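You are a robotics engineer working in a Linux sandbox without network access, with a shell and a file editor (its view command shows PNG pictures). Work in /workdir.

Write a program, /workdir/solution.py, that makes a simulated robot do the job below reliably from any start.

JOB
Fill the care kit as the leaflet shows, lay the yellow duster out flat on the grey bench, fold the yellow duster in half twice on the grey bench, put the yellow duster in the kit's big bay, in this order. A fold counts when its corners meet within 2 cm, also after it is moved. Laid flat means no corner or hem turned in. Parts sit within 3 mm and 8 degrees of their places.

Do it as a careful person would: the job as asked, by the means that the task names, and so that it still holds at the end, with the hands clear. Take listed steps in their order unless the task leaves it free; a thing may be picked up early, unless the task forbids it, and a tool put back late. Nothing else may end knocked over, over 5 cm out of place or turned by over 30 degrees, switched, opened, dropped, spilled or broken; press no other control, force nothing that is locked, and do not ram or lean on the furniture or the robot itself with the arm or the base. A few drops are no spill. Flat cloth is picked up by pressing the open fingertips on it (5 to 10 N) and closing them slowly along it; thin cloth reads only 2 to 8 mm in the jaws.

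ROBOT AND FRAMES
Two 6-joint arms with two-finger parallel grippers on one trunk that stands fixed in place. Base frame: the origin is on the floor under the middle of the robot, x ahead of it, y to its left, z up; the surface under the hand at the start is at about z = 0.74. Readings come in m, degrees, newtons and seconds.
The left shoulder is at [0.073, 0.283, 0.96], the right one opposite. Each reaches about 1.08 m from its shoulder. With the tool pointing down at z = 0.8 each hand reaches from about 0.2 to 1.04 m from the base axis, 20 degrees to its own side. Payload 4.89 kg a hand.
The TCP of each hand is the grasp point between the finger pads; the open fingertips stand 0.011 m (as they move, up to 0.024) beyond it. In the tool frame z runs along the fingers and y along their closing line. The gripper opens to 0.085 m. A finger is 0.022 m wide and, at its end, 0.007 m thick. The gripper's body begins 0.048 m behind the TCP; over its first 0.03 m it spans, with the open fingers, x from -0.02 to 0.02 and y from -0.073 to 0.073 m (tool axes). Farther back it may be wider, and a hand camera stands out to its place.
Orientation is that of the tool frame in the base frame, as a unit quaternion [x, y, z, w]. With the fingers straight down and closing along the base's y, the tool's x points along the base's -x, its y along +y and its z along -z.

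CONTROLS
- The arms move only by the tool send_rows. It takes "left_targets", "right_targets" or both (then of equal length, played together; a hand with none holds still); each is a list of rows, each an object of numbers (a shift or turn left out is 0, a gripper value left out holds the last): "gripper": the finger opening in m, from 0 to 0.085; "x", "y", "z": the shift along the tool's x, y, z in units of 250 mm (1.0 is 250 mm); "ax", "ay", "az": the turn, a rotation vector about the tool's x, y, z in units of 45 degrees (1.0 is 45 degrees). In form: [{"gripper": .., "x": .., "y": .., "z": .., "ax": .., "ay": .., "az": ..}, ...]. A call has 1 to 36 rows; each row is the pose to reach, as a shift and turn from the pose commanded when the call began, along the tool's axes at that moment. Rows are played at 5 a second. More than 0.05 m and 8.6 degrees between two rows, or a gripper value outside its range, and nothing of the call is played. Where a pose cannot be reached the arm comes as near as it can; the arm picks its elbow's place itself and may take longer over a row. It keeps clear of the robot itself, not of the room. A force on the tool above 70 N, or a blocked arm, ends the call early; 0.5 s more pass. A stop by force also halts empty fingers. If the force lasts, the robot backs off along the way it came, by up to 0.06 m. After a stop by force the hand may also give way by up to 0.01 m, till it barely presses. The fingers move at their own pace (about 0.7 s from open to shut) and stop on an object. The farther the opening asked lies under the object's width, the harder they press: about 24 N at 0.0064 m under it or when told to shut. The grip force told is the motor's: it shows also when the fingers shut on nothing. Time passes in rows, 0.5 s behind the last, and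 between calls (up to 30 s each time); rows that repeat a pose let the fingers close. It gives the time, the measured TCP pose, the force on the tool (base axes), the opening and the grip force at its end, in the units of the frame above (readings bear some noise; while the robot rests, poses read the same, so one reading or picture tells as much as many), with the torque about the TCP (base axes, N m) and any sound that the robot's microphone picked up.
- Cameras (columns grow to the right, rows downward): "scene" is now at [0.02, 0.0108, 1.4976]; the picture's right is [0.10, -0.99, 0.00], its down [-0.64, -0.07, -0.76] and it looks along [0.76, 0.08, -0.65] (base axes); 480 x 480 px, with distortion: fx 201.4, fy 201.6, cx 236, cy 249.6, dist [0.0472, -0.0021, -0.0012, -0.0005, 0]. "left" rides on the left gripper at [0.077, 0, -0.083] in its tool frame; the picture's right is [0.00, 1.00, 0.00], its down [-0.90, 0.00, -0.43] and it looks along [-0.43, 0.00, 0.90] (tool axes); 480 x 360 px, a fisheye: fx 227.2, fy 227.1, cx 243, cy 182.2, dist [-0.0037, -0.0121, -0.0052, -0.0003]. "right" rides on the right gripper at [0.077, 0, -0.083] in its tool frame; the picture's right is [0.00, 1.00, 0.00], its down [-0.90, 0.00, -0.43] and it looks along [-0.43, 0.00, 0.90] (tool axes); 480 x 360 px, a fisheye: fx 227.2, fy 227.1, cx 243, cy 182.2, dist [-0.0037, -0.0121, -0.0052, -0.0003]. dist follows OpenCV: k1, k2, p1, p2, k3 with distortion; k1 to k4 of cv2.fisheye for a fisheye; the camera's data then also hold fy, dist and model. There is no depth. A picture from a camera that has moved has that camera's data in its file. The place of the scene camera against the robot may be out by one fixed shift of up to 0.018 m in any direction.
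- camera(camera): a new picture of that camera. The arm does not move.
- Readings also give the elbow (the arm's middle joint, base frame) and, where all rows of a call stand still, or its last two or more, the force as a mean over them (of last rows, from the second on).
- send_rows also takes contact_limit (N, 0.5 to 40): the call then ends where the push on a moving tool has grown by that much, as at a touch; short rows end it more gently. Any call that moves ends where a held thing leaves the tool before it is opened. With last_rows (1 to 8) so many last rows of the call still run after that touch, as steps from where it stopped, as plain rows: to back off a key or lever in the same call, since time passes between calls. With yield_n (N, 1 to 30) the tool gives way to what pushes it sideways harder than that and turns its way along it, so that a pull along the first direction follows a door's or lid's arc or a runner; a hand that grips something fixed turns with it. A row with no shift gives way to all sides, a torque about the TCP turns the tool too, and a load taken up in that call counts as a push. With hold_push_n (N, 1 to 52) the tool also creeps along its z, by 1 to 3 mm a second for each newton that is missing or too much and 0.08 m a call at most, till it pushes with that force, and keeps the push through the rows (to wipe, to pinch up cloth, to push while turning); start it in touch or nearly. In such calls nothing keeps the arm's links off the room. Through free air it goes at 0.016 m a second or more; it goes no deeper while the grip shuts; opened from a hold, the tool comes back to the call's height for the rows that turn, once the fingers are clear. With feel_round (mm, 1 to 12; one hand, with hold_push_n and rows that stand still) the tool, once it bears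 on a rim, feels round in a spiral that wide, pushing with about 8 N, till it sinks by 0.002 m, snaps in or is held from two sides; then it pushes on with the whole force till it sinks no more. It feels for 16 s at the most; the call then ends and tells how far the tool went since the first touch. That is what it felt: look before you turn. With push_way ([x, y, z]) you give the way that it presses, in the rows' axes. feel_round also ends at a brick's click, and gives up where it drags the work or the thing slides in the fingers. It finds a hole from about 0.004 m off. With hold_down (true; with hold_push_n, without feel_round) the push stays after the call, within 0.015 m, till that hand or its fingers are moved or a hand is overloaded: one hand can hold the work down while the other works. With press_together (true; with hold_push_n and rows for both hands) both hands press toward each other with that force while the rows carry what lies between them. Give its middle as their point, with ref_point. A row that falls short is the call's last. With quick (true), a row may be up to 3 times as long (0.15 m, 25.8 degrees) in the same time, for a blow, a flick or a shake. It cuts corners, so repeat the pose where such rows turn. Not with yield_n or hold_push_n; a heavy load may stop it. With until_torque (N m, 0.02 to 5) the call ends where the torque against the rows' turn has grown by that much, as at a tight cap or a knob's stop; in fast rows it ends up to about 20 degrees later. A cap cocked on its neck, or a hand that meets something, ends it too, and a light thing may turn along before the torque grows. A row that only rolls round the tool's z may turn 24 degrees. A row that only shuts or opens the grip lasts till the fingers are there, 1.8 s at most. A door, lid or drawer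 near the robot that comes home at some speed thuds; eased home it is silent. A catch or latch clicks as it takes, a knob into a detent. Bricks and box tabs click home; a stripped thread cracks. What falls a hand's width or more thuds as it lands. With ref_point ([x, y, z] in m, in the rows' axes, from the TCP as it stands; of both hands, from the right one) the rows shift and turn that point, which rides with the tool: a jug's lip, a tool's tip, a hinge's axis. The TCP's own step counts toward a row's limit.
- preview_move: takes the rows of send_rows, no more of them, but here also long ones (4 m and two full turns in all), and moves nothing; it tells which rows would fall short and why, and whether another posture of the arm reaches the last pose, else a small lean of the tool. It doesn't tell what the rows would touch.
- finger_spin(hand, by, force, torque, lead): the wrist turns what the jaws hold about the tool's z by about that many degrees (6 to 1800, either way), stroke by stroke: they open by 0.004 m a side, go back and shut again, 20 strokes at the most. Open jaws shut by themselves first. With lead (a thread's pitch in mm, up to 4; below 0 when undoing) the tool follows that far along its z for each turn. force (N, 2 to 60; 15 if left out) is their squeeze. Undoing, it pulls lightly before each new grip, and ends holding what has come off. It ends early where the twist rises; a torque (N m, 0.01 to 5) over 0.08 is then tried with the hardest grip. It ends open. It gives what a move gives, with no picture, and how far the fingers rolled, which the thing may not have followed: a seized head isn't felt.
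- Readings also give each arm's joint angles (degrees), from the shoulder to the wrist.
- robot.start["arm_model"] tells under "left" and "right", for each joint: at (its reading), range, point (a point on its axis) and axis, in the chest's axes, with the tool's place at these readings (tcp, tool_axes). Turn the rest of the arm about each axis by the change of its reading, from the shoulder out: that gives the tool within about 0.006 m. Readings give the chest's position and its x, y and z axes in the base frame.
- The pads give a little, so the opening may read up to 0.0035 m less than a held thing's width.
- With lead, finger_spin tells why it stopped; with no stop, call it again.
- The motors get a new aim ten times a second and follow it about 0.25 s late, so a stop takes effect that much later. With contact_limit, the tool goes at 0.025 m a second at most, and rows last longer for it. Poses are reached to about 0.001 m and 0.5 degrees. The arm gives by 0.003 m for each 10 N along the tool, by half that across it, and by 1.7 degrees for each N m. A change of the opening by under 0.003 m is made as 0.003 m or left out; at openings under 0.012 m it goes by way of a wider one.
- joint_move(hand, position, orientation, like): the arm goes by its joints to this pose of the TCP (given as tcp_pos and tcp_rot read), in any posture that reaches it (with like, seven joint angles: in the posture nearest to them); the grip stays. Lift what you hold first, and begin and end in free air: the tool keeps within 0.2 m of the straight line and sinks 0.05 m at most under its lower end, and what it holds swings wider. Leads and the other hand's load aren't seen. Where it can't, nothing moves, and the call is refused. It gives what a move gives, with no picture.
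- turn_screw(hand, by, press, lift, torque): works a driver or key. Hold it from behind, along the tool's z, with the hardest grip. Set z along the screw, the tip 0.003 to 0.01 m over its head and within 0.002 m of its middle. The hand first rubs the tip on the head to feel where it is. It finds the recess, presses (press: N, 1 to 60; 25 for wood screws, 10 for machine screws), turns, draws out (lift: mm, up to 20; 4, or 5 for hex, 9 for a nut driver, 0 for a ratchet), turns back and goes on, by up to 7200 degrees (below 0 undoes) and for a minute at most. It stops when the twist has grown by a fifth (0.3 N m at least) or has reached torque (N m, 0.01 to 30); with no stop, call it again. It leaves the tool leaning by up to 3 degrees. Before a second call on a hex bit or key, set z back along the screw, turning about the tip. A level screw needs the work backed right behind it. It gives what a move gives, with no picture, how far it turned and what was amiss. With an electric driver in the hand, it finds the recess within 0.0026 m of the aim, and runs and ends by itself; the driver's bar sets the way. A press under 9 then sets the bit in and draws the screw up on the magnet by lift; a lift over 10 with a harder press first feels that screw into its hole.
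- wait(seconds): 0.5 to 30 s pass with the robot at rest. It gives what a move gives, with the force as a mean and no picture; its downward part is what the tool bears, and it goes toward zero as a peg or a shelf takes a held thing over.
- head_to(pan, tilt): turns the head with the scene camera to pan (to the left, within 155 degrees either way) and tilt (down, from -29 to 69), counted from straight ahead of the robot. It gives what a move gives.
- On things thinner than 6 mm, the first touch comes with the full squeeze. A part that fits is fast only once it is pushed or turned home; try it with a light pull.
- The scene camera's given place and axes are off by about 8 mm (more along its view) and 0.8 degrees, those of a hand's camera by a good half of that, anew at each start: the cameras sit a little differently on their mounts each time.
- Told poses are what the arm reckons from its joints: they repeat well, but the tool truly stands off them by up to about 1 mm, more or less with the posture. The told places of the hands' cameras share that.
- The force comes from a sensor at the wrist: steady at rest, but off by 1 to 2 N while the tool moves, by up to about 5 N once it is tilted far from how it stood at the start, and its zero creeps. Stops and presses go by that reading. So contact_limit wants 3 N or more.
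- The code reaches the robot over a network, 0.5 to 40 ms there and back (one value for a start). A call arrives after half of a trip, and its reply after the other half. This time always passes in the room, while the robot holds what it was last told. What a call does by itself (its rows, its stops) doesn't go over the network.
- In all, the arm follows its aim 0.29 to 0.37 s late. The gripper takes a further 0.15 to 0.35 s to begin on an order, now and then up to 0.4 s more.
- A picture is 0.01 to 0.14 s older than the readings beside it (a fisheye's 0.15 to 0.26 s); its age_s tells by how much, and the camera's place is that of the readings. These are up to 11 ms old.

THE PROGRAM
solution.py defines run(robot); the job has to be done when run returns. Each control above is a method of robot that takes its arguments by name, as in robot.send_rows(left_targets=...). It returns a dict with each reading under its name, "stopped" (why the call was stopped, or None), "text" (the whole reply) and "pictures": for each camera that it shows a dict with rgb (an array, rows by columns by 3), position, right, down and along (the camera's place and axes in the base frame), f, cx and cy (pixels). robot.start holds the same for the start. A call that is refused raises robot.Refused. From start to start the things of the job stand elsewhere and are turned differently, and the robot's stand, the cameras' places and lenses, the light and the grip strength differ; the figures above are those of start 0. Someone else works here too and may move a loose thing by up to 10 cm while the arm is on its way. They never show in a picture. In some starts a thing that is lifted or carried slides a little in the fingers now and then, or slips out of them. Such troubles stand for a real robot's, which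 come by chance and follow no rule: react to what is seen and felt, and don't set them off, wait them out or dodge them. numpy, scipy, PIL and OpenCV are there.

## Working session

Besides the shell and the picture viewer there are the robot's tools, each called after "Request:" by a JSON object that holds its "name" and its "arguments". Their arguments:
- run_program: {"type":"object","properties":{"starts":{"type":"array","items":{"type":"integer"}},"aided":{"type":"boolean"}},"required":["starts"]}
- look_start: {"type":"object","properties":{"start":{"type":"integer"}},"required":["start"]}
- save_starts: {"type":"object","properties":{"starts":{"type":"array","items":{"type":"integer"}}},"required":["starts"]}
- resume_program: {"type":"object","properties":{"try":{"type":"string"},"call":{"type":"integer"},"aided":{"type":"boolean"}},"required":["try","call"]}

Start 0 reads:
time: 0.0
left_tcp_pos: [0.6485, 0.3411, 1.04]
left_tcp_rot: [0.0, 1.0, 0.0, 0.0]
left_contact_force: [0.0, 0.0, 0.0]
left_moment: [0.0, 0.0, 0.0]
left_gripper_width: 0.0852
left_finger_force: 0.2
left_joint angles: [-5.4, 13.2, 0.0, 90.2, 103.5, 90.0, -5.4]
left_elbow: [0.158, 0.4221, 1.374]
right_tcp_pos: [0.6368, -0.2231, 1.055]
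right_tcp_rot: [0.0, 1.0, 0.0, -0.001]
right_contact_force: [0.0, 0.0, 0.0]
right_moment: [0.0, 0.0, 0.0]
right_gripper_width: 0.0852
right_finger_force: 0.1
right_joint angles: [6.2, 15.0, 0.0, 85.8, 100.7, 90.0, 6.1]
right_elbow: [0.1691, -0.4009, 1.3712]
chest position: [0.0002, 0.0001, 0.96]
chest axes: [[1.0, 0.0, 0.0], [0.0, 1.0, 0.0], [0.0, 0.0, 1.0]]
head pan, tilt: [5.8, 40.2]
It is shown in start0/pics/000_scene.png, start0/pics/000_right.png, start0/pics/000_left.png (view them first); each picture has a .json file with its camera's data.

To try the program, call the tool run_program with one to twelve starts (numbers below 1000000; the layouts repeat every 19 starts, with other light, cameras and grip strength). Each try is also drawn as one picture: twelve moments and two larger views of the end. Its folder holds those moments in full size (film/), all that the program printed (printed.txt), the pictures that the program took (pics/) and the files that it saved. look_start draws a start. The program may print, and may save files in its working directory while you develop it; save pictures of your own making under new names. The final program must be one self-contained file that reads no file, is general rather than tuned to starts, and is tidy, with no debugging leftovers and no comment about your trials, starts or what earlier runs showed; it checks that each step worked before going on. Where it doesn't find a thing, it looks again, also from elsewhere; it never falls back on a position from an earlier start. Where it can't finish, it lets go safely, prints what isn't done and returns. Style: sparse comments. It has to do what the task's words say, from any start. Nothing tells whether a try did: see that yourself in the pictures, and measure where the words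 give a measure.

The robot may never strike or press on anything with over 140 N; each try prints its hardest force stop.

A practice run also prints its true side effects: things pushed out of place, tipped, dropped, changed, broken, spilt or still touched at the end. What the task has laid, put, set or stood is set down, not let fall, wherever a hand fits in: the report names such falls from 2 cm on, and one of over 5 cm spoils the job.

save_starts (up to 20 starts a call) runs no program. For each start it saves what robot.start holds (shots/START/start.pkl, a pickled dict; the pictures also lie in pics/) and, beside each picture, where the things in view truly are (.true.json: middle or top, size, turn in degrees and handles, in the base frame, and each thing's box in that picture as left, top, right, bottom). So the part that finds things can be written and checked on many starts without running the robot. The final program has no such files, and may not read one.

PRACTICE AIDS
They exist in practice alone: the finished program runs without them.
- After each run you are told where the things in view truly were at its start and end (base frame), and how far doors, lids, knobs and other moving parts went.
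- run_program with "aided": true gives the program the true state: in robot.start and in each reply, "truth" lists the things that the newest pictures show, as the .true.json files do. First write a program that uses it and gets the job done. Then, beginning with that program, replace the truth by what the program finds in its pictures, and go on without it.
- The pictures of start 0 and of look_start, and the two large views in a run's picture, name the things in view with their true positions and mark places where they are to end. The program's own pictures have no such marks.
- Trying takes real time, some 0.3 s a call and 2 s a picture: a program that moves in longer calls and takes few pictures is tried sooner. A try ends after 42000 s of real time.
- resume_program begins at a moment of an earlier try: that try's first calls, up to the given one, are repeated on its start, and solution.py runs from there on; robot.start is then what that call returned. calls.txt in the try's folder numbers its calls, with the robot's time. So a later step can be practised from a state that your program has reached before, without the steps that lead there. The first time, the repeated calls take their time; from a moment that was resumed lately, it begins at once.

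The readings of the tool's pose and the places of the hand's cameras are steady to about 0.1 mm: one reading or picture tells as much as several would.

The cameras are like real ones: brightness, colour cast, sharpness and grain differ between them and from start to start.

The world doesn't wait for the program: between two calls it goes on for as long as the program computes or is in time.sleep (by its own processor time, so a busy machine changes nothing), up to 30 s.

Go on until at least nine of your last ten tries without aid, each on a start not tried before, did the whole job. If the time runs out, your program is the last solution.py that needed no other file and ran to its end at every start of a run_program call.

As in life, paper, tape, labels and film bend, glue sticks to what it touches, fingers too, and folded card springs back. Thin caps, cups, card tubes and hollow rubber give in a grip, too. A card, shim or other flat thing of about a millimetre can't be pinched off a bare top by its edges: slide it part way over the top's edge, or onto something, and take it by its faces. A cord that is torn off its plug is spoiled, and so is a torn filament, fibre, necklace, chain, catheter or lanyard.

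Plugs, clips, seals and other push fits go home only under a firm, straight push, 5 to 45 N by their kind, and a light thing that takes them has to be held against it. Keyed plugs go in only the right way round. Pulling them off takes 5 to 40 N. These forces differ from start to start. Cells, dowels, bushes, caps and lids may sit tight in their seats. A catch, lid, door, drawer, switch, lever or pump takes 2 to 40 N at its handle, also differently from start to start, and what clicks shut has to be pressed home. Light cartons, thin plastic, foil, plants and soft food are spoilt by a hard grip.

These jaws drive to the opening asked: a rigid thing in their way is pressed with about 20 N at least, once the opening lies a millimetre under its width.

```bash
cd /workdir; ls -laR . | head -50; cat start0/pics/*.json; nproc; free -g; python3 -c "import cv2, scipy, numpy; print(cv2.__version__, scipy.__version__, numpy.__version__)"
```

```text
.:
total 16
drwxr-xr-x  4 agent agent 4096 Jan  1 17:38 .
drwxr-xr-x 22 root  root  4096 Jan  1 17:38 ..
drwxr-xr-x  2 agent agent 4096 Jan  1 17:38 pics
drwxr-xr-x  3 agent agent 4096 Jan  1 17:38 start0

./pics:
total 8
drwxr-xr-x 2 agent agent 4096 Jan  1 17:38 .
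drwxr-xr-x 4 agent agent 4096 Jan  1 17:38 ..

./start0:
total 12
drwxr-xr-x 3 agent agent 4096 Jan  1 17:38 .
drwxr-xr-x 4 agent agent 4096 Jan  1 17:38 ..
drwxr-xr-x 2 agent agent 4096 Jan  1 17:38 pics

./start0/pics:
total 880
drwxr-xr-x 2 agent agent   4096 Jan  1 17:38 .
drwxr-xr-x 3 agent agent   4096 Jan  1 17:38 ..
-rw-r--r-- 1 agent agent    273 Jan  1  1970 000_left.json
-rw-r--r-- 1 agent agent 245228 Jan  1  1970 000_left.png
-rw-r--r-- 1 agent agent    275 Jan  1  1970 000_right.json
-rw-r--r-- 1 agent agent 282603 Jan  1  1970 000_right.png
-rw-r--r-- 1 agent agent    276 Jan  1  1970 000_scene.json
-rw-r--r-- 1 agent agent 349805 Jan  1  1970 000_scene.png
{"position": [0.5716, 0.3406, 1.1241], "right": [-0.0006, 1.0, 0.0009], "down": [0.9034, 0.0001, 0.4288], "along": [0.4288, 0.0012, -0.9034], "f": 227.2, "cx": 243.0, "cy": 182.2, "fy": 227.1, "dist": [-0.0037, -0.0121, -0.0052, -0.0003], "model": "fisheye", "age_s": 0.24}{"position": [0.5603, -0.2226, 1.1385], "right": [-0.0009, 1.0, 0.0005], "down": [0.9041, 0.0006, 0.4273], "along": [0.4273, 0.0009, -0.9041], "f": 227.2, "cx": 243.0, "cy": 182.2, "fy": 227.1, "dist": [-0.0037, -0.0121, -0.0052, -0.0003], "model": "fisheye", "age_s": 0.188}{"position": [0.02, 0.0108, 1.4976], "right": [0.1018, -0.9948, 0.0], "down": [-0.6423, -0.0657, -0.7637], "along": [0.7597, 0.0777, -0.6456], "f": 201.4, "cx": 236.0, "cy": 249.6, "fy": 201.6, "dist": [0.0472, -0.0021, -0.0012, -0.0005, 0], "model": "radial", "age_s": 0.082}2
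               total        used        free      shared  buff/cache   available
Mem:               3           0           3           0           0           3
Swap:              0           0           0
4.12.0 1.16.1 2.3.5
```

View /workdir/start0/pics/000_scene.png

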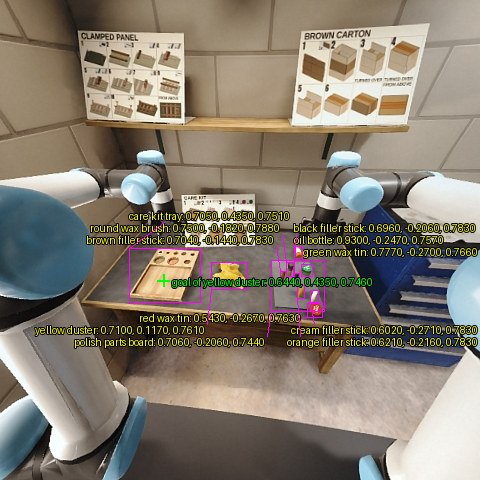

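View /workdir/start0/pics/000_left.png

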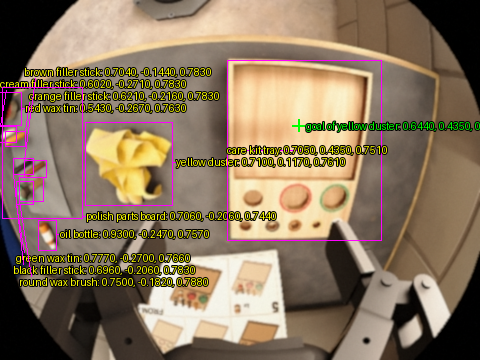

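View /workdir/start0/pics/000_right.png

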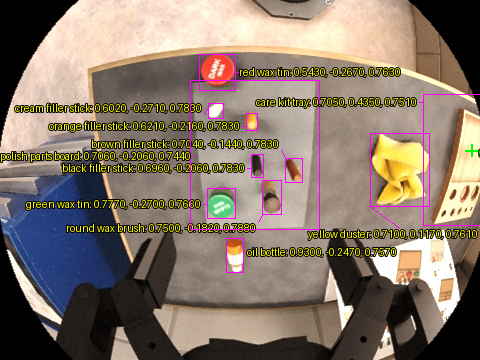

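Request:
{"name": "save_starts", "arguments": {"starts": [0,1,2,3,4,5,6,7,8,9,10,11,12,13,14,15,16,17,18]}}

```text
shots/0: start.pkl, pics/000_scene.true.json, pics/000_right.true.json, pics/000_left.true.json
shots/1: start.pkl, pics/000_scene.true.json, pics/000_right.true.json, pics/000_left.true.json
shots/2: start.pkl, pics/000_scene.true.json, pics/000_right.true.json, pics/000_left.true.json
shots/3: start.pkl, pics/000_scene.true.json, pics/000_right.true.json, pics/000_left.true.json
shots/4: start.pkl, pics/000_scene.true.json, pics/000_right.true.json, pics/000_left.true.json
shots/5: start.pkl, pics/000_scene.true.json, pics/000_right.true.json, pics/000_left.true.json
shots/6: start.pkl, pics/000_scene.true.json, pics/000_right.true.json, pics/000_left.true.json
shots/7: start.pkl, pics/000_scene.true.json, pics/000_right.true.json, pics/000_left.true.json
shots/8: start.pkl, pics/000_scene.true.json, pics/000_right.true.json, pics/000_left.true.json
shots/9: start.pkl, pics/000_scene.true.json, pics/000_right.true.json, pics/000_left.true.json
shots/10: start.pkl, pics/000_scene.true.json, pics/000_right.true.json, pics/000_left.true.json
shots/11: start.pkl, pics/000_scene.true.json, pics/000_right.true.json, pics/000_left.true.json
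shots/12: start.pkl, pics/000_scene.true.json, pics/000_right.true.json, pics/000_left.true.json
shots/13: start.pkl, pics/000_scene.true.json, pics/000_right.true.json, pics/000_left.true.json
shots/14: start.pkl, pics/000_scene.true.json, pics/000_right.true.json, pics/000_left.true.json
shots/15: start.pkl, pics/000_scene.true.json, pics/000_right.true.json, pics/000_left.true.json
shots/16: start.pkl, pics/000_scene.true.json, pics/000_right.true.json, pics/000_left.true.json
shots/17: start.pkl, pics/000_scene.true.json, pics/000_right.true.json, pics/000_left.true.json
shots/18: start.pkl, pics/000_scene.true.json, pics/000_right.true.json, pics/000_left.true.json
```

```bash
cd /workdir; ls shots/0 shots/0/pics; cat shots/0/pics/000_scene.true.json; echo; python3 -c "
import pickle
s=pickle.load(open('shots/0/start.pkl','rb'))
for k,v in s.items():
    if k=='pictures':
        for c,p in v.items(): print(c,{a:(b if a!='rgb' else b.shape) for a,b in p.items()})
    else: print(k,repr(v))
"
```

```text
shots/0:
pics
start.pkl

shots/0/pics:
000_left.json
000_left.png
000_left.true.json
000_right.json
000_right.png
000_right.true.json
000_scene.json
000_scene.png
000_scene.true.json
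{"time_s": 0.0, "things": [{"name": "green wax tin", "centre": [0.777, -0.27, 0.766], "size": [0.05, 0.05, 0.036], "yaw": -60.0, "tilt": 0, "foot_top_z": [0.748, 0.784], "box": [301, 264, 312, 276]}, {"name": "red wax tin", "centre": [0.543, -0.267, 0.763], "size": [0.05, 0.05, 0.036], "yaw": 161.0, "tilt": 14, "foot_top_z": [0.738, 0.788], "box": [307, 303, 322, 317]}, {"name": "oil bottle", "centre": [0.93, -0.247, 0.757], "size": [0.034, 0.034, 0.084], "yaw": -87.0, "tilt": 90, "foot_top_z": [0.737, 0.776], "box": [294, 246, 302, 258]}, {"name": "cream filler stick", "centre": [0.602, -0.271, 0.783], "size": [0.016, 0.016, 0.07], "yaw": -89.0, "tilt": 0, "foot_top_z": [0.748, 0.818], "box": [310, 290, 318, 302]}, {"name": "orange filler stick", "centre": [0.621, -0.216, 0.783], "size": [0.016, 0.016, 0.07], "yaw": -89.0, "tilt": 0, "foot_top_z": [0.748, 0.818], "box": [297, 285, 304, 298]}, {"name": "brown filler stick", "centre": [0.704, -0.144, 0.783], "size": [0.016, 0.016, 0.07], "yaw": -89.0, "tilt": 0, "foot_top_z": [0.748, 0.818], "box": [280, 271, 286, 282]}, {"name": "black filler stick", "centre": [0.696, -0.206, 0.783], "size": [0.016, 0.016, 0.07], "yaw": -89.0, "tilt": 0, "foot_top_z": [0.748, 0.818], "box": [293, 273, 299, 284]}, {"name": "round wax brush", "centre": [0.75, -0.182, 0.788], "size": [0.029, 0.029, 0.08], "yaw": -178.0, "tilt": 0, "foot_top_z": [0.748, 0.828], "box": [286, 262, 294, 276]}, {"name": "yellow duster", "centre": [0.71, 0.117, 0.761], "corners": [[0.641, 0.046, 0.741], [0.799, 0.079, 0.741], [0.785, 0.159, 0.741], [0.68, 0.21, 0.741]], "top_z": 0.81, "own_corners": [[0.76, 0.178, 0.741], [0.799, 0.079, 0.741], [0.659, 0.146, 0.762], [0.68, 0.21, 0.741]], "lies_open": 0.2, "box": [211, 262, 247, 289]}, {"name": "grey bench", "top":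 [0.845, 0.11, 0.74], "size": [1.28, 0.68], "yaw": -90.0}, {"name": "kit's big bay", "top": [0.644, 0.435, 0.746], "size": [0.224, 0.192], "yaw": -90.0}, {"name": "polish parts board", "centre": [0.706, -0.206, 0.744], "size": [0.21, 0.3, 0.008], "yaw": -89.0, "tilt": 0, "foot_top_z": [0.74, 0.748], "box": [271, 260, 324, 311]}, {"name": "care kit tray", "centre": [0.705, 0.435, 0.751], "size": [0.24, 0.33, 0.022], "yaw": -90.0, "tilt": 0, "foot_top_z": [0.74, 0.762], "box": [129, 248, 200, 302]}]}
stopped None
text 'time: 0.0\nleft_tcp_pos: [0.6485, 0.3411, 1.04]\nleft_tcp_rot: [0.0, 1.0, 0.0, 0.0]\nleft_contact_force: [0.0, 0.0, 0.0]\nleft_moment: [0.0, 0.0, 0.0]\nleft_gripper_width: 0.0852\nleft_finger_force: 0.2\nleft_joint angles: [-5.4, 13.2, 0.0, 90.2, 103.5, 90.0, -5.4]\nleft_elbow: [0.158, 0.4221, 1.374]\nright_tcp_pos: [0.6368, -0.2231, 1.055]\nright_tcp_rot: [0.0, 1.0, 0.0, -0.001]\nright_contact_force: [0.0, 0.0, 0.0]\nright_moment: [0.0, 0.0, 0.0]\nright_gripper_width: 0.0852\nright_finger_force: 0.1\nright_joint angles: [6.2, 15.0, 0.0, 85.8, 100.7, 90.0, 6.1]\nright_elbow: [0.1691, -0.4009, 1.3712]\nchest position: [0.0002, 0.0001, 0.96]\nchest axes: [[1.0, 0.0, 0.0], [0.0, 1.0, 0.0], [0.0, 0.0, 1.0]]\nhead pan, tilt: [5.8, 40.2]'
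time 0.0
left_tcp_pos [0.6485, 0.3411, 1.04]
left_tcp_rot [0.0, 1.0, 0.0, 0.0]
left_contact_force [0.0, 0.0, 0.0]
left_moment [0.0, 0.0, 0.0]
left_gripper_width 0.0852
left_finger_force 0.2
left_joint angles [-5.4, 13.2, 0.0, 90.2, 103.5, 90.0, -5.4]
left_elbow [0.158, 0.4221, 1.374]
right_tcp_pos [0.6368, -0.2231, 1.055]
right_tcp_rot [0.0, 1.0, 0.0, -0.001]
right_contact_force [0.0, 0.0, 0.0]
right_moment [0.0, 0.0, 0.0]
right_gripper_width 0.0852
right_finger_force 0.1
right_joint angles [6.2, 15.0, 0.0, 85.8, 100.7, 90.0, 6.1]
right_elbow [0.1691, -0.4009, 1.3712]
chest position [0.0002, 0.0001, 0.96]
chest axes [[1.0, 0.0, 0.0], [0.0, 1.0, 0.0], [0.0, 0.0, 1.0]]
head pan, tilt [5.8, 40.2]
scene {'position': array([0.02  , 0.0108, 1.4976]), 'right': array([ 0.1018, -0.9948,  0.    ]), 'down': array([-0.6423, -0.0657, -0.7637]), 'along': array([ 0.7597,  0.0777, -0.6456]), 'f': 201.4, 'cx': 236.0, 'cy': 249.6, 'fy': 201.6, 'dist': array([ 0.0472, -0.0021, -0.0012, -0.0005,  0.    ]), 'model': 'radial', 'age_s': 0.082, 'rgb': (480, 480, 3)}
right {'position': array([ 0.5603, -0.2226,  1.1385]), 'right': array([-9.e-04,  1.e+00,  5.e-04]), 'down': array([9.041e-01, 6.000e-04, 4.273e-01]), 'along': array([ 4.273e-01,  9.000e-04, -9.041e-01]), 'f': 227.2, 'cx': 243.0, 'cy': 182.2, 'fy': 227.1, 'dist': array([-0.0037, -0.0121, -0.0052, -0.0003]), 'model': 'fisheye', 'age_s': 0.188, 'rgb': (360, 480, 3)}
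left {'position': array([0.5716, 0.3406, 1.1241]), 'right': array([-6.e-04,  1.e+00,  9.e-04]), 'down': array([9.034e-01, 1.000e-04, 4.288e-01]), 'along': array([ 0.4288,  0.0012, -0.9034]), 'f': 227.2, 'cx': 243.0, 'cy': 182.2, 'fy': 227.1, 'dist': array([-0.0037, -0.0121, -0.0052, -0.0003]), 'model': 'fisheye', 'age_s': 0.24, 'rgb': (360, 480, 3)}
arm_model {'left': {'at': [-5.4, 13.25, 0.0, 90.25, 103.49, 90.0, -5.4], 'range': [[-170.0, 170.0], [-95.0, 112.0], [0.0, 0.0], [2.0, 164.0], [-66.0, 273.0], [-170.0, 170.0], [-175.0, 175.0]], 'point': [[0.06, 0.42, 0.0], [0.073, 0.2826, 0.0], [0.073, 0.2826, 0.0], [0.1576, 0.4222, 0.4137], [0.5371, 0.4581, 0.3222], [0.549, 0.3316, 0.3222], [0.6486, 0.341, 0.2222]], 'axis': [[0.0, 0.0, -1.0], [-0.0941, 0.9956, 0.0], [0.0, 0.0, 0.0], [-0.0941, 0.9956, 0.0], [0.0941, -0.9956, 0.0], [0.9956, 0.0941, -0.0001], [0.0001, 0.0001, 1.0]], 'slides': [False, False, False, False, False, False, False], 'tcp': [0.6486, 0.341, 0.0802], 'tool_axes': [[-1.0, 0.0, 0.0001], [0.0, 1.0, -0.0001], [-0.0001, -0.0001, -1.0]]}, 'right': {'at': [6.17, 14.99, 0.0, 85.79, 100.7, 90.01, 6.14], 'range': [[-170.0, 170.0], [-95.0, 112.0], [0.0, 0.0], [2.0, 164.0], [-66.0, 273.0], [-170.0, 170.0], [-175.0, 175.0]], 'point': [[0.06, -0.42, 0.0], [0.0452, -0.2828, 0.0], [0.0452, -0.2828, 0.0], [0.1686, -0.4012, 0.4105], [0.5514, -0.3598, 0.3372], [0.5378, -0.2335, 0.3372], [0.637, -0.2228, 0.2371]], 'axis': [[0.0, 0.0, 1.0], [-0.1075, 0.9942, 0.0], [0.0, 0.0, 0.0], [-0.1075, 0.9942, 0.0], [0.1075, -0.9942, 0.0], [-0.9942, -0.1075, 0.0015], [-0.0014, -0.0004, -1.0]], 'slides': [False, False, False, False, False, False, False], 'tcp': [0.6368, -0.2229, 0.095], 'tool_axes': [[-1.0, -0.0005, 0.0014], [-0.0005, 1.0, -0.0004], [-0.0014, -0.0004, -1.0]]}}
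```

```bash
cd /workdir; python3 -c "
import json
for i in range(19):
    print('---',i)
    d={}
    for c in ['scene','left','right']:
        t=json.load(open(f'shots/{i}/pics/000_{c}.true.json'))
        if isinstance(t,dict): t=t.get('things',t)
        for o in t: d[o['name']]=o
    for n,o in d.items():
        print('  ',n,{k:v for k,v in o.items() if k not in('name','box')})
" | cut -c1-220 | head -150
```

```text
--- 0
   green wax tin {'centre': [0.777, -0.27, 0.766], 'size': [0.05, 0.05, 0.036], 'yaw': -60.0, 'tilt': 0, 'foot_top_z': [0.748, 0.784]}
   red wax tin {'centre': [0.543, -0.267, 0.763], 'size': [0.05, 0.05, 0.036], 'yaw': 161.0, 'tilt': 14, 'foot_top_z': [0.738, 0.788]}
   oil bottle {'centre': [0.93, -0.247, 0.757], 'size': [0.034, 0.034, 0.084], 'yaw': -87.0, 'tilt': 90, 'foot_top_z': [0.737, 0.776]}
   cream filler stick {'centre': [0.602, -0.271, 0.783], 'size': [0.016, 0.016, 0.07], 'yaw': -89.0, 'tilt': 0, 'foot_top_z': [0.748, 0.818]}
   orange filler stick {'centre': [0.621, -0.216, 0.783], 'size': [0.016, 0.016, 0.07], 'yaw': -89.0, 'tilt': 0, 'foot_top_z': [0.748, 0.818]}
   brown filler stick {'centre': [0.704, -0.144, 0.783], 'size': [0.016, 0.016, 0.07], 'yaw': -89.0, 'tilt': 0, 'foot_top_z': [0.748, 0.818]}
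   black filler stick {'centre': [0.696, -0.206, 0.783], 'size': [0.016, 0.016, 0.07], 'yaw': -89.0, 'tilt': 0, 'foot_top_z': [0.748, 0.818]}
   round wax brush {'centre': [0.75, -0.182, 0.788], 'size': [0.029, 0.029, 0.08], 'yaw': -178.0, 'tilt': 0, 'foot_top_z': [0.748, 0.828]}
   yellow duster {'centre': [0.71, 0.117, 0.761], 'corners': [[0.641, 0.046, 0.741], [0.799, 0.079, 0.741], [0.785, 0.159, 0.741], [0.68, 0.21, 0.741]], 'top_z': 0.81, 'own_corners': [[0.76, 0.178, 0.741], [0.799, 0.079,
   grey bench {'top': [0.845, 0.11, 0.74], 'size': [1.28, 0.68], 'yaw': -90.0}
   kit's big bay {'top': [0.644, 0.435, 0.746], 'size': [0.224, 0.192], 'yaw': -90.0}
   polish parts board {'centre': [0.706, -0.206, 0.744], 'size': [0.21, 0.3, 0.008], 'yaw': -89.0, 'tilt': 0, 'foot_top_z': [0.74, 0.748]}
   care kit tray {'centre': [0.705, 0.435, 0.751], 'size': [0.24, 0.33, 0.022], 'yaw': -90.0, 'tilt': 0, 'foot_top_z': [0.74, 0.762]}
--- 1
   green wax tin {'centre': [0.846, -0.156, 0.766], 'size': [0.05, 0.05, 0.036], 'yaw': 48.0, 'tilt': 0, 'foot_top_z': [0.748, 0.784]}
   red wax tin {'centre': [0.563, -0.156, 0.766], 'size': [0.05, 0.05, 0.036], 'yaw': -125.0, 'tilt': 0, 'foot_top_z': [0.748, 0.784]}
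   oil bottle {'centre': [0.92, -0.259, 0.757], 'size': [0.034, 0.034, 0.084], 'yaw': 89.0, 'tilt': 90, 'foot_top_z': [0.733, 0.781]}
   cream filler stick {'centre': [0.599, -0.278, 0.783], 'size': [0.016, 0.016, 0.07], 'yaw': -89.0, 'tilt': 0, 'foot_top_z': [0.748, 0.818]}
   orange filler stick {'centre': [0.618, -0.224, 0.783], 'size': [0.016, 0.016, 0.07], 'yaw': -89.0, 'tilt': 0, 'foot_top_z': [0.748, 0.818]}
   brown filler stick {'centre': [0.703, -0.153, 0.783], 'size': [0.016, 0.016, 0.07], 'yaw': -89.0, 'tilt': 0, 'foot_top_z': [0.748, 0.818]}
   black filler stick {'centre': [0.693, -0.215, 0.783], 'size': [0.016, 0.016, 0.07], 'yaw': -89.0, 'tilt': 0, 'foot_top_z': [0.748, 0.818]}
   round wax brush {'centre': [0.736, -0.254, 0.788], 'size': [0.029, 0.029, 0.08], 'yaw': 76.0, 'tilt': 0, 'foot_top_z': [0.748, 0.828]}
   yellow duster {'centre': [0.665, 0.077, 0.761], 'corners': [[0.578, 0.036, 0.756], [0.743, 0.009, 0.746], [0.748, 0.113, 0.762], [0.671, 0.191, 0.741]], 'top_z': 0.801, 'own_corners': [[0.732, 0.108, 0.748], [0.743, 0
   grey bench {'top': [0.845, 0.11, 0.74], 'size': [1.28, 0.68], 'yaw': -90.0}
   kit's big bay {'top': [0.644, 0.435, 0.746], 'size': [0.224, 0.192], 'yaw': -90.0}
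   care kit tray {'centre': [0.705, 0.435, 0.751], 'size': [0.24, 0.33, 0.022], 'yaw': -90.0, 'tilt': 0, 'foot_top_z': [0.74, 0.762]}
--- 2
   green wax tin {'centre': [0.511, -0.24, 0.766], 'size': [0.05, 0.05, 0.036], 'yaw': 22.0, 'tilt': 0, 'foot_top_z': [0.748, 0.784]}
   red wax tin {'centre': [0.444, -0.337, 0.764], 'size': [0.05, 0.05, 0.036], 'yaw': 176.0, 'tilt': 16, 'foot_top_z': [0.738, 0.789]}
   oil bottle {'centre': [0.732, -0.236, 0.79], 'size': [0.034, 0.034, 0.084], 'yaw': -5.0, 'tilt': 0, 'foot_top_z': [0.748, 0.832]}
   cream filler stick {'centre': [0.514, -0.383, 0.783], 'size': [0.016, 0.016, 0.07], 'yaw': -76.0, 'tilt': 0, 'foot_top_z': [0.748, 0.818]}
   orange filler stick {'centre': [0.52, -0.326, 0.783], 'size': [0.016, 0.016, 0.07], 'yaw': -76.0, 'tilt': 0, 'foot_top_z': [0.748, 0.818]}
   brown filler stick {'centre': [0.586, -0.238, 0.783], 'size': [0.016, 0.016, 0.07], 'yaw': -76.0, 'tilt': 0, 'foot_top_z': [0.748, 0.818]}
   black filler stick {'centre': [0.591, -0.3, 0.783], 'size': [0.016, 0.016, 0.07], 'yaw': -76.0, 'tilt': 0, 'foot_top_z': [0.748, 0.818]}
   round wax brush {'centre': [0.699, -0.319, 0.788], 'size': [0.029, 0.029, 0.08], 'yaw': 16.0, 'tilt': 0, 'foot_top_z': [0.748, 0.828]}
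   yellow duster {'centre': [0.604, -0.014, 0.762], 'corners': [[0.533, 0.044, 0.749], [0.565, -0.107, 0.753], [0.701, -0.037, 0.741], [0.57, 0.09, 0.741]], 'top_z': 0.798, 'own_corners': [[0.658, 0.052, 0.741], [0.701, 
   grey bench {'top': [0.745, 0.01, 0.74], 'size': [1.28, 0.68], 'yaw': -90.0}
   kit's big bay {'top': [0.544, 0.335, 0.746], 'size': [0.224, 0.192], 'yaw': -90.0}
   polish parts board {'centre': [0.601, -0.298, 0.744], 'size': [0.21, 0.3, 0.008], 'yaw': -76.0, 'tilt': 0, 'foot_top_z': [0.74, 0.748]}
   care kit tray {'centre': [0.605, 0.335, 0.751], 'size': [0.24, 0.33, 0.022], 'yaw': -90.0, 'tilt': 0, 'foot_top_z': [0.74, 0.762]}
   care kit leaflet {'centre': [0.915, 0.045, 0.873], 'size': [0.42, 0.193, 0.265], 'yaw': -95.0, 'tilt': 0, 'foot_top_z': [0.74, 1.005]}
--- 3
   green wax tin {'centre': [0.834, -0.33, 0.766], 'size': [0.05, 0.05, 0.036], 'yaw': -40.0, 'tilt': 0, 'foot_top_z': [0.748, 0.784]}
   red wax tin {'centre': [0.572, -0.193, 0.766], 'size': [0.05, 0.05, 0.036], 'yaw': -76.0, 'tilt': 0, 'foot_top_z': [0.748, 0.784]}
   oil bottle {'centre': [0.775, -0.183, 0.79], 'size': [0.034, 0.034, 0.084], 'yaw': -177.0, 'tilt': 0, 'foot_top_z': [0.748, 0.832]}
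   cream filler stick {'centre': [0.596, -0.336, 0.783], 'size': [0.016, 0.016, 0.07], 'yaw': -87.0, 'tilt': 0, 'foot_top_z': [0.748, 0.818]}
   orange filler stick {'centre': [0.613, -0.281, 0.783], 'size': [0.016, 0.016, 0.07], 'yaw': -87.0, 'tilt': 0, 'foot_top_z': [0.748, 0.818]}
   brown filler stick {'centre': [0.695, -0.207, 0.783], 'size': [0.016, 0.016, 0.07], 'yaw': -87.0, 'tilt': 0, 'foot_top_z': [0.748, 0.818]}
   black filler stick {'centre': [0.688, -0.269, 0.783], 'size': [0.016, 0.016, 0.07], 'yaw': -87.0, 'tilt': 0, 'foot_top_z': [0.748, 0.818]}
   round wax brush {'centre': [0.564, -0.253, 0.788], 'size': [0.029, 0.029, 0.08], 'yaw': -86.0, 'tilt': 0, 'foot_top_z': [0.748, 0.828]}
   yellow duster {'centre': [0.713, 0.032, 0.763], 'corners': [[0.634, -0.011, 0.742], [0.784, -0.042, 0.744], [0.795, 0.053, 0.762], [0.681, 0.134, 0.744]], 'top_z': 0.815, 'own_corners': [[0.772, 0.046, 0.741], [0.784,
   grey bench {'top': [0.845, 0.06, 0.74], 'size': [1.28, 0.68], 'yaw': -90.0}
   kit's big bay {'top': [0.644, 0.385, 0.746], 'size': [0.224, 0.192], 'yaw': -90.0}
   care kit tray {'centre': [0.705, 0.385, 0.751], 'size': [0.24, 0.33, 0.022], 'yaw': -90.0, 'tilt': 0, 'foot_top_z': [0.74, 0.762]}
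   polish parts board {'centre': [0.698, -0.268, 0.744], 'size': [0.21, 0.3, 0.008], 'yaw': -87.0, 'tilt': 0, 'foot_top_z': [0.74, 0.748]}
--- 4
   green wax tin {'centre': [0.778, -0.298, 0.763], 'size': [0.05, 0.05, 0.036], 'yaw': 162.0, 'tilt': 13, 'foot_top_z': [0.739, 0.787]}
   red wax tin {'centre': [0.473, -0.229, 0.766], 'size': [0.05, 0.05, 0.036], 'yaw': -152.0, 'tilt': 0, 'foot_top_z': [0.748, 0.784]}
   oil bottle {'centre': [0.666, -0.261, 0.79], 'size': [0.034, 0.034, 0.084], 'yaw': -161.0, 'tilt': 0, 'foot_top_z': [0.748, 0.832]}
   cream filler stick {'centre': [0.49, -0.381, 0.783], 'size': [0.016, 0.016, 0.07], 'yaw': -99.0, 'tilt': 0, 'foot_top_z': [0.748, 0.818]}
   orange filler stick {'centre': [0.518, -0.331, 0.783], 'size': [0.016, 0.016, 0.07], 'yaw': -99.0, 'tilt': 0, 'foot_top_z': [0.748, 0.818]}
   brown filler stick {'centre': [0.613, -0.275, 0.783], 'size': [0.016, 0.016, 0.07], 'yaw': -99.0, 'tilt': 0, 'foot_top_z': [0.748, 0.818]}
   black filler stick {'centre': [0.593, -0.335, 0.783], 'size': [0.016, 0.016, 0.07], 'yaw': -99.0, 'tilt': 0, 'foot_top_z': [0.748, 0.818]}
   round wax brush {'centre': [0.669, -0.38, 0.788], 'size': [0.029, 0.029, 0.08], 'yaw': -90.0, 'tilt': 0, 'foot_top_z': [0.748, 0.828]}
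   yellow duster {'centre': [0.611, 0.032, 0.762], 'corners': [[0.549, 0.103, 0.742], [0.543, -0.04, 0.743], [0.701, -0.02, 0.741], [0.678, 0.077, 0.765]], 'top_z': 0.812, 'own_corners': [[0.67, 0.067, 0.741], [0.701, -0
   grey bench {'top': [0.745, 0.01, 0.74], 'size': [1.28, 0.68], 'yaw': -90.0}
   kit's big bay {'top': [0.544, 0.335, 0.746], 'size': [0.224, 0.192], 'yaw': -90.0}
   polish parts board {'centre': [0.603, -0.336, 0.744], 'size': [0.21, 0.3, 0.008], 'yaw': -99.0, 'tilt': 0, 'foot_top_z': [0.74, 0.748]}
   care kit tray {'centre': [0.605, 0.335, 0.751], 'size': [0.24, 0.33, 0.022], 'yaw': -90.0, 'tilt': 0, 'foot_top_z': [0.74, 0.762]}
   care kit leaflet {'centre': [0.929, 0.115, 0.873], 'size': [0.42, 0.193, 0.265], 'yaw': -100.0, 'tilt': 0, 'foot_top_z': [0.74, 1.005]}
--- 5
   green wax tin {'centre': [0.552, -0.305, 0.766], 'size': [0.05, 0.05, 0.036], 'yaw': -106.0, 'tilt': 0, 'foot_top_z': [0.748, 0.784]}
   red wax tin {'centre': [0.419, -0.189, 0.766], 'size': [0.05, 0.05, 0.036], 'yaw': 151.0, 'tilt': 0, 'foot_top_z': [0.748, 0.784]}
   oil bottle {'centre': [0.587, -0.181, 0.79], 'size': [0.034, 0.034, 0.084], 'yaw': 21.0, 'tilt': 0, 'foot_top_z': [0.748, 0.832]}
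   cream filler stick {'centre': [0.447, -0.321, 0.783], 'size': [0.016, 0.016, 0.07], 'yaw': -81.0, 'tilt': 0, 'foot_top_z': [0.748, 0.818]}
   orange filler stick {'centre': [0.459, -0.265, 0.783], 'size': [0.016, 0.016, 0.07], 'yaw': -81.0, 'tilt': 0, 'foot_top_z': [0.748, 0.818]}
   brown filler stick {'centre': [0.532, -0.183, 0.783], 'size': [0.016, 0.016, 0.07], 'yaw': -81.0, 'tilt': 0, 'foot_top_z': [0.748, 0.818]}
   black filler stick {'centre': [0.531, -0.245, 0.783], 'size': [0.016, 0.016, 0.07], 'yaw': -81.0, 'tilt': 0, 'foot_top_z': [0.748, 0.818]}
   round wax brush {'centre': [0.71, -0.241, 0.78], 'size': [0.029, 0.029, 0.08], 'yaw': -5.0, 'tilt': 0, 'foot_top_z': [0.74, 0.82]}
   yellow duster {'centre': [0.524, 0.035, 0.764], 'corners': [[0.446, -0.008, 0.742], [0.593, -0.029, 0.741], [0.607, 0.048, 0.741], [0.491, 0.112, 0.752]], 'top_z': 0.821, 'own_corners': [[0.578, 0.054, 0.741], [0.593,
   grey bench {'top': [0.695, 0.06, 0.74], 'size': [1.28, 0.68], 'yaw': -90.0}
   kit's big bay {'top': [0.494, 0.385, 0.746], 'size': [0.224, 0.192], 'yaw': -90.0}
   polish parts board {'centre': [0.541, -0.244, 0.744], 'size': [0.21, 0.3, 0.008], 'yaw': -81.0, 'tilt': 0, 'foot_top_z': [0.74, 0.748]}
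   care kit tray {'centre': [0.555, 0.385, 0.751], 'size': [0.24, 0.33, 0.022], 'yaw': -90.0, 'tilt': 0, 'foot_top_z': [0.74, 0.762]}
   care kit leaflet {'centre': [0.842, 0.028, 0.873], 'size': [0.42, 0.193, 0.265], 'yaw': -84.0, 'tilt': 0, 'foot_top_z': [0.74, 1.005]}
--- 6
   green wax tin {'centre': [0.892, -0.367, 0.763], 'size': [0.05, 0.05, 0.036], 'yaw': -48.0, 'tilt': 15, 'foot_top_z': [0.737, 0.79]}
   red wax tin {'centre': [0.668, -0.29, 0.766], 'size': [0.05, 0.05, 0.036], 'yaw': -83.0, 'tilt': 0, 'foot_top_z': [0.748, 0.784]}
   oil bottle {'centre': [0.802, -0.334, 0.79], 'size': [0.034, 0.034, 0.084], 'yaw': -70.0, 'tilt': 0, 'foot_top_z': [0.748, 0.832]}
   cream filler stick {'centre': [0.617, -0.42, 0.783], 'size': [0.016, 0.016, 0.07], 'yaw': -97.0, 'tilt': 0, 'foot_top_z': [0.748, 0.818]}
   orange filler stick {'centre': [0.643, -0.369, 0.783], 'size': [0.016, 0.016, 0.07], 'yaw': -97.0, 'tilt': 0, 'foot_top_z': [0.748, 0.818]}
   brown filler stick {'centre': [0.736, -0.309, 0.783], 'size': [0.016, 0.016, 0.07], 'yaw': -97.0, 'tilt': 0, 'foot_top_z': [0.748, 0.818]}
   black filler stick {'centre': [0.719, -0.37, 0.783], 'size': [0.016, 0.016, 0.07], 'yaw': -97.0, 'tilt': 0, 'foot_top_z': [0.748, 0.818]}
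   round wax brush {'centre': [0.81, -0.434, 0.788], 'size': [0.029, 0.029, 0.08], 'yaw': -83.0, 'tilt': 0, 'foot_top_z': [0.748, 0.828]}
   yellow duster {'centre': [0.729, -0.072, 0.761], 'corners': [[0.663, 0.025, 0.741], [0.677, -0.147, 0.755], [0.832, -0.082, 0.743], [0.787, -0.008, 0.756]], 'top_z': 0.808, 'own_corners': [[0.77, -0.007, 0.741], [0.83
   grey bench {'top': [0.895, -0.04, 0.74], 'size': [1.28, 0.68], 'yaw': -90.0}
   kit's big bay {'top': [0.694, 0.285, 0.746], 'size': [0.224, 0.192], 'yaw': -90.0}
   polish parts board {'centre': [0.729, -0.371, 0.744], 'size': [0.21, 0.3, 0.008], 'yaw': -97.0, 'tilt': 0, 'foot_top_z': [0.74, 0.748]}
   care kit tray {'centre': [0.755, 0.285, 0.751], 'size': [0.24, 0.33, 0.022], 'yaw': -90.0, 'tilt': 0, 'foot_top_z': [0.74, 0.762]}
--- 7
   green wax tin {'centre': [0.569, -0.404, 0.766], 'size': [0.05, 0.05, 0.036], 'yaw': 20.0, 'tilt': 0, 'foot_top_z': [0.748, 0.784]}
   red wax tin {'centre': [0.388, -0.284, 0.766], 'size': [0.05, 0.05, 0.036], 'yaw': -99.0, 'tilt': 0, 'foot_top_z': [0.748, 0.784]}
   oil bottle {'centre': [0.499, -0.431, 0.79], 'size': [0.034, 0.034, 0.084], 'yaw': 47.0, 'tilt': 0, 'foot_top_z': [0.748, 0.832]}
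   cream filler stick {'centre': [0.414, -0.422, 0.783], 'size': [0.016, 0.016, 0.07], 'yaw': -88.0, 'tilt': 0, 'foot_top_z': [0.748, 0.818]}
   orange filler stick {'centre': [0.432, -0.368, 0.783], 'size': [0.016, 0.016, 0.07], 'yaw': -88.0, 'tilt': 0, 'foot_top_z': [0.748, 0.818]}
   brown filler stick {'centre': [0.515, -0.295, 0.783], 'size': [0.016, 0.016, 0.07], 'yaw': -88.0, 'tilt': 0, 'foot_top_z': [0.748, 0.818]}
   black filler stick {'centre': [0.507, -0.357, 0.783], 'size': [0.016, 0.016, 0.07], 'yaw': -88.0, 'tilt': 0, 'foot_top_z': [0.748, 0.818]}
   round wax brush {'centre': [0.703, -0.298, 0.78], 'size': [0.029, 0.029, 0.08], 'yaw': 75.0, 'tilt': 0, 'foot_top_z': [0.74, 0.82]}
   yellow duster {'centre': [0.47, -0.079, 0.758], 'corners': [[0.37, -0.075, 0.78], [0.414, -0.162, 0.741], [0.581, -0.102, 0.741], [0.449, 0.02, 0.741]], 'top_z': 0.801, 'own_corners': [[0.526, -0.046, 0.741], [0.581, 
   grey bench {'top': [0.695, -0.04, 0.74], 'size': [1.28, 0.68], 'yaw': -90.0}
   kit's big bay {'top': [0.494, 0.285, 0.746], 'size': [0.224, 0.192], 'yaw': -90.0}
   polish parts board {'centre': [0.517, -0.357, 0.744], 'size': [0.21, 0.3, 0.008], 'yaw': -88.0, 'tilt': 0, 'foot_top_z': [0.74, 0.748]}
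   care kit tray {'centre': [0.555, 0.285, 0.751], 'size': [0.24, 0.33, 0.022], 'yaw': -90.0, 'tilt': 0, 'foot_top_z': [0.74, 0.762]}
   care kit leaflet {'centre': [0.85, 0.002, 0.873], 'size': [0.42, 0.193, 0.265], 'yaw': -88.0, 'tilt': 0, 'foot_top_z': [0.74, 1.005]}
--- 8
   green wax tin {'centre': [0.798, -0.36, 0.766], 'size': [0.05, 0.05, 0.036], 'yaw': 40.0, 'tilt': 0, 'foot_top_z': [0.748, 0.784]}
   red wax tin {'centre': [0.526, -0.306, 0.766], 'size': [0.05, 0.05, 0.036], 'yaw': -83.0, 'tilt': 0, 'foot_top_z': [0.748, 0.784]}
   oil bottle {'centre': [0.595, -0.259, 0.79], 'size': [0.034, 0.034, 0.084], 'yaw': -162.0, 'tilt': 0, 'foot_top_z': [0.748, 0.832]}
   cream filler stick {'centre': [0.571, -0.386, 0.783], 'size': [0.016, 0.016, 0.07], 'yaw': -88.0, 'tilt': 0, 'foot_top_z': [0.748, 0.818]}
   orange filler stick {'centre': [0.588, -0.331, 0.783], 'size': [0.016, 0.016, 0.07], 'yaw': -88.0, 'tilt': 0, 'foot_top_z': [0.748, 0.818]}
   brown filler stick {'centre': [0.671, -0.258, 0.783], 'size': [0.016, 0.016, 0.07], 'yaw': -88.0, 'tilt': 0, 'foot_top_z': [0.748, 0.818]}
   black filler stick {'centre': [0.663, -0.32, 0.783], 'size': [0.016, 0.016, 0.07], 'yaw': -88.0, 'tilt': 0, 'foot_top_z': [0.748, 0.818]}
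   round wax brush {'centre': [0.492, -0.362, 0.78], 'size': [0.029, 0.029, 0.08], 'yaw': 65.0, 'tilt': 0, 'foot_top_z': [0.74, 0.82]}
   yellow duster {'centre': [0.574, 0.037, 0.761], 'corners': [[0.489, 0.102, 0.753], [0.536, -0.047, 0.743], [0.672, -0.006, 0.741], [0.644, 0.094, 0.76]], 'top_z': 0.804, 'own_corners': [[0.627, 0.062, 0.741], [0.672, 
   grey bench {'top': [0.795, 0.01, 0.74], 'size': [1.28, 0.68], 'yaw': -90.0}
   kit's big bay {'top': [0.594, 0.335, 0.746], 'size': [0.224, 0.192], 'yaw': -90.0}
   polish parts board {'centre': [0.673, -0.32, 0.744], 'size': [0.21, 0.3, 0.008], 'yaw': -88.0, 'tilt': 0, 'foot_top_z': [0.74, 0.748]}
   care kit tray {'centre': [0.655, 0.335, 0.751], 'size': [0.24, 0.33, 0.022], 'yaw': -90.0, 'tilt': 0, 'foot_top_z': [0.74, 0.762]}
--- 9
   green wax tin {'centre': [0.76, -0.415, 0.766], 'size': [0.05, 0.05, 0.036], 'yaw': 0.0, 'tilt': 0, 'foot_top_z': [0.748, 0.784]}
   red wax tin {'centre': [0.51, -0.291, 0.766], 'size': [0.05, 0.05, 0.036], 'yaw': -68.0, 'tilt': 0, 'foot_top_z': [0.748, 0.784]}
   oil bottle {'centre': [0.752, -0.339, 0.79], 'size': [0.034, 0.034, 0.084], 'yaw': -177.0, 'tilt': 0, 'foot_top_z': [0.748, 0.832]}
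   cream filler stick {'centre': [0.533, -0.435, 0.783], 'size': [0.016, 0.016, 0.07], 'yaw': -85.0, 'tilt': 0, 'foot_top_z': [0.748, 0.818]}
   orange filler stick {'centre': [0.548, -0.379, 0.783], 'size': [0.016, 0.016, 0.07], 'yaw': -85.0, 'tilt': 0, 'foot_top_z': [0.748, 0.818]}
   brown filler stick {'centre': [0.626, -0.302, 0.783], 'size': [0.016, 0.016, 0.07], 'yaw': -85.0, 'tilt': 0, 'foot_top_z': [0.748, 0.818]}
   black filler stick {'centre': [0.622, -0.365, 0.783], 'size': [0.016, 0.016, 0.07], 'yaw': -85.0, 'tilt': 0, 'foot_top_z': [0.748, 0.818]}
   round wax brush {'centre': [0.681, -0.296, 0.788], 'size': [0.029, 0.029, 0.08], 'yaw': -171.0, 'tilt': 0, 'foot_top_z': [0.748, 0.828]}
   yellow duster {'centre': [0.623, -0.025, 0.763], 'corners': [[0.532, 0.024, 0.742], [0.622, -0.123, 0.749], [0.718, -0.036, 0.742], [0.678, 0.048, 0.756]], 'top_z': 0.797, 'own_corners': [[0.66, 0.036, 0.741], [0.718,
   grey bench {'top': [0.795, -0.04, 0.74], 'size': [1.28, 0.68], 'yaw': -90.0}
   kit's big bay {'top': [0.594, 0.285, 0.746], 'size': [0.224, 0.192], 'yaw': -90.0}
   polish parts board {'centre': [0.632, -0.364, 0.744], 'size': [0.21, 0.3, 0.008], 'yaw': -85.0, 'tilt': 0, 'foot_top_z': [0.74, 0.748]}
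   care kit tray {'centre': [0.655, 0.285, 0.751], 'size': [0.24, 0.33, 0.022], 'yaw': -90.0, 'tilt': 0, 'foot_top_z': [0.74, 0.762]}
--- 10
   green wax tin {'centre': [0.633, -0.327, 0.766], 'size': [0.05, 0.05, 0.036], 'yaw': 154.0, 'tilt': 0, 'foot_top_z': [0.748, 0.784]}
   red wax tin {'centre': [0.395, -0.347, 0.763], 'size': [0.05, 0.05, 0.036], 'yaw': 18.0, 'tilt': 14, 'foot_top_z': [0.738, 0.788]}
   oil bottle {'centre': [0.602, -0.246, 0.79], 'size': [0.034, 0.034, 0.084], 'yaw': -179.0, 'tilt': 0, 'foot_top_z': [0.748, 0.832]}
   cream filler stick {'centre': [0.456, -0.381, 0.783], 'size': [0.016, 0.016, 0.07], 'yaw': -86.0, 'tilt': 0, 'foot_top_z': [0.748, 0.818]}
   orange filler stick {'centre': [0.473, -0.326, 0.783], 'size': [0.016, 0.016, 0.07], 'yaw': -86.0, 'tilt': 0, 'foot_top_z': [0.748, 0.818]}
   brown filler stick {'centre': [0.552, -0.25, 0.783], 'size': [0.016, 0.016, 0.07], 'yaw': -86.0, 'tilt': 0, 'foot_top_z': [0.748, 0.818]}Exception ignored on flushing sys.stdout:
BrokenPipeError: [Errno 32] Broken pipe
```

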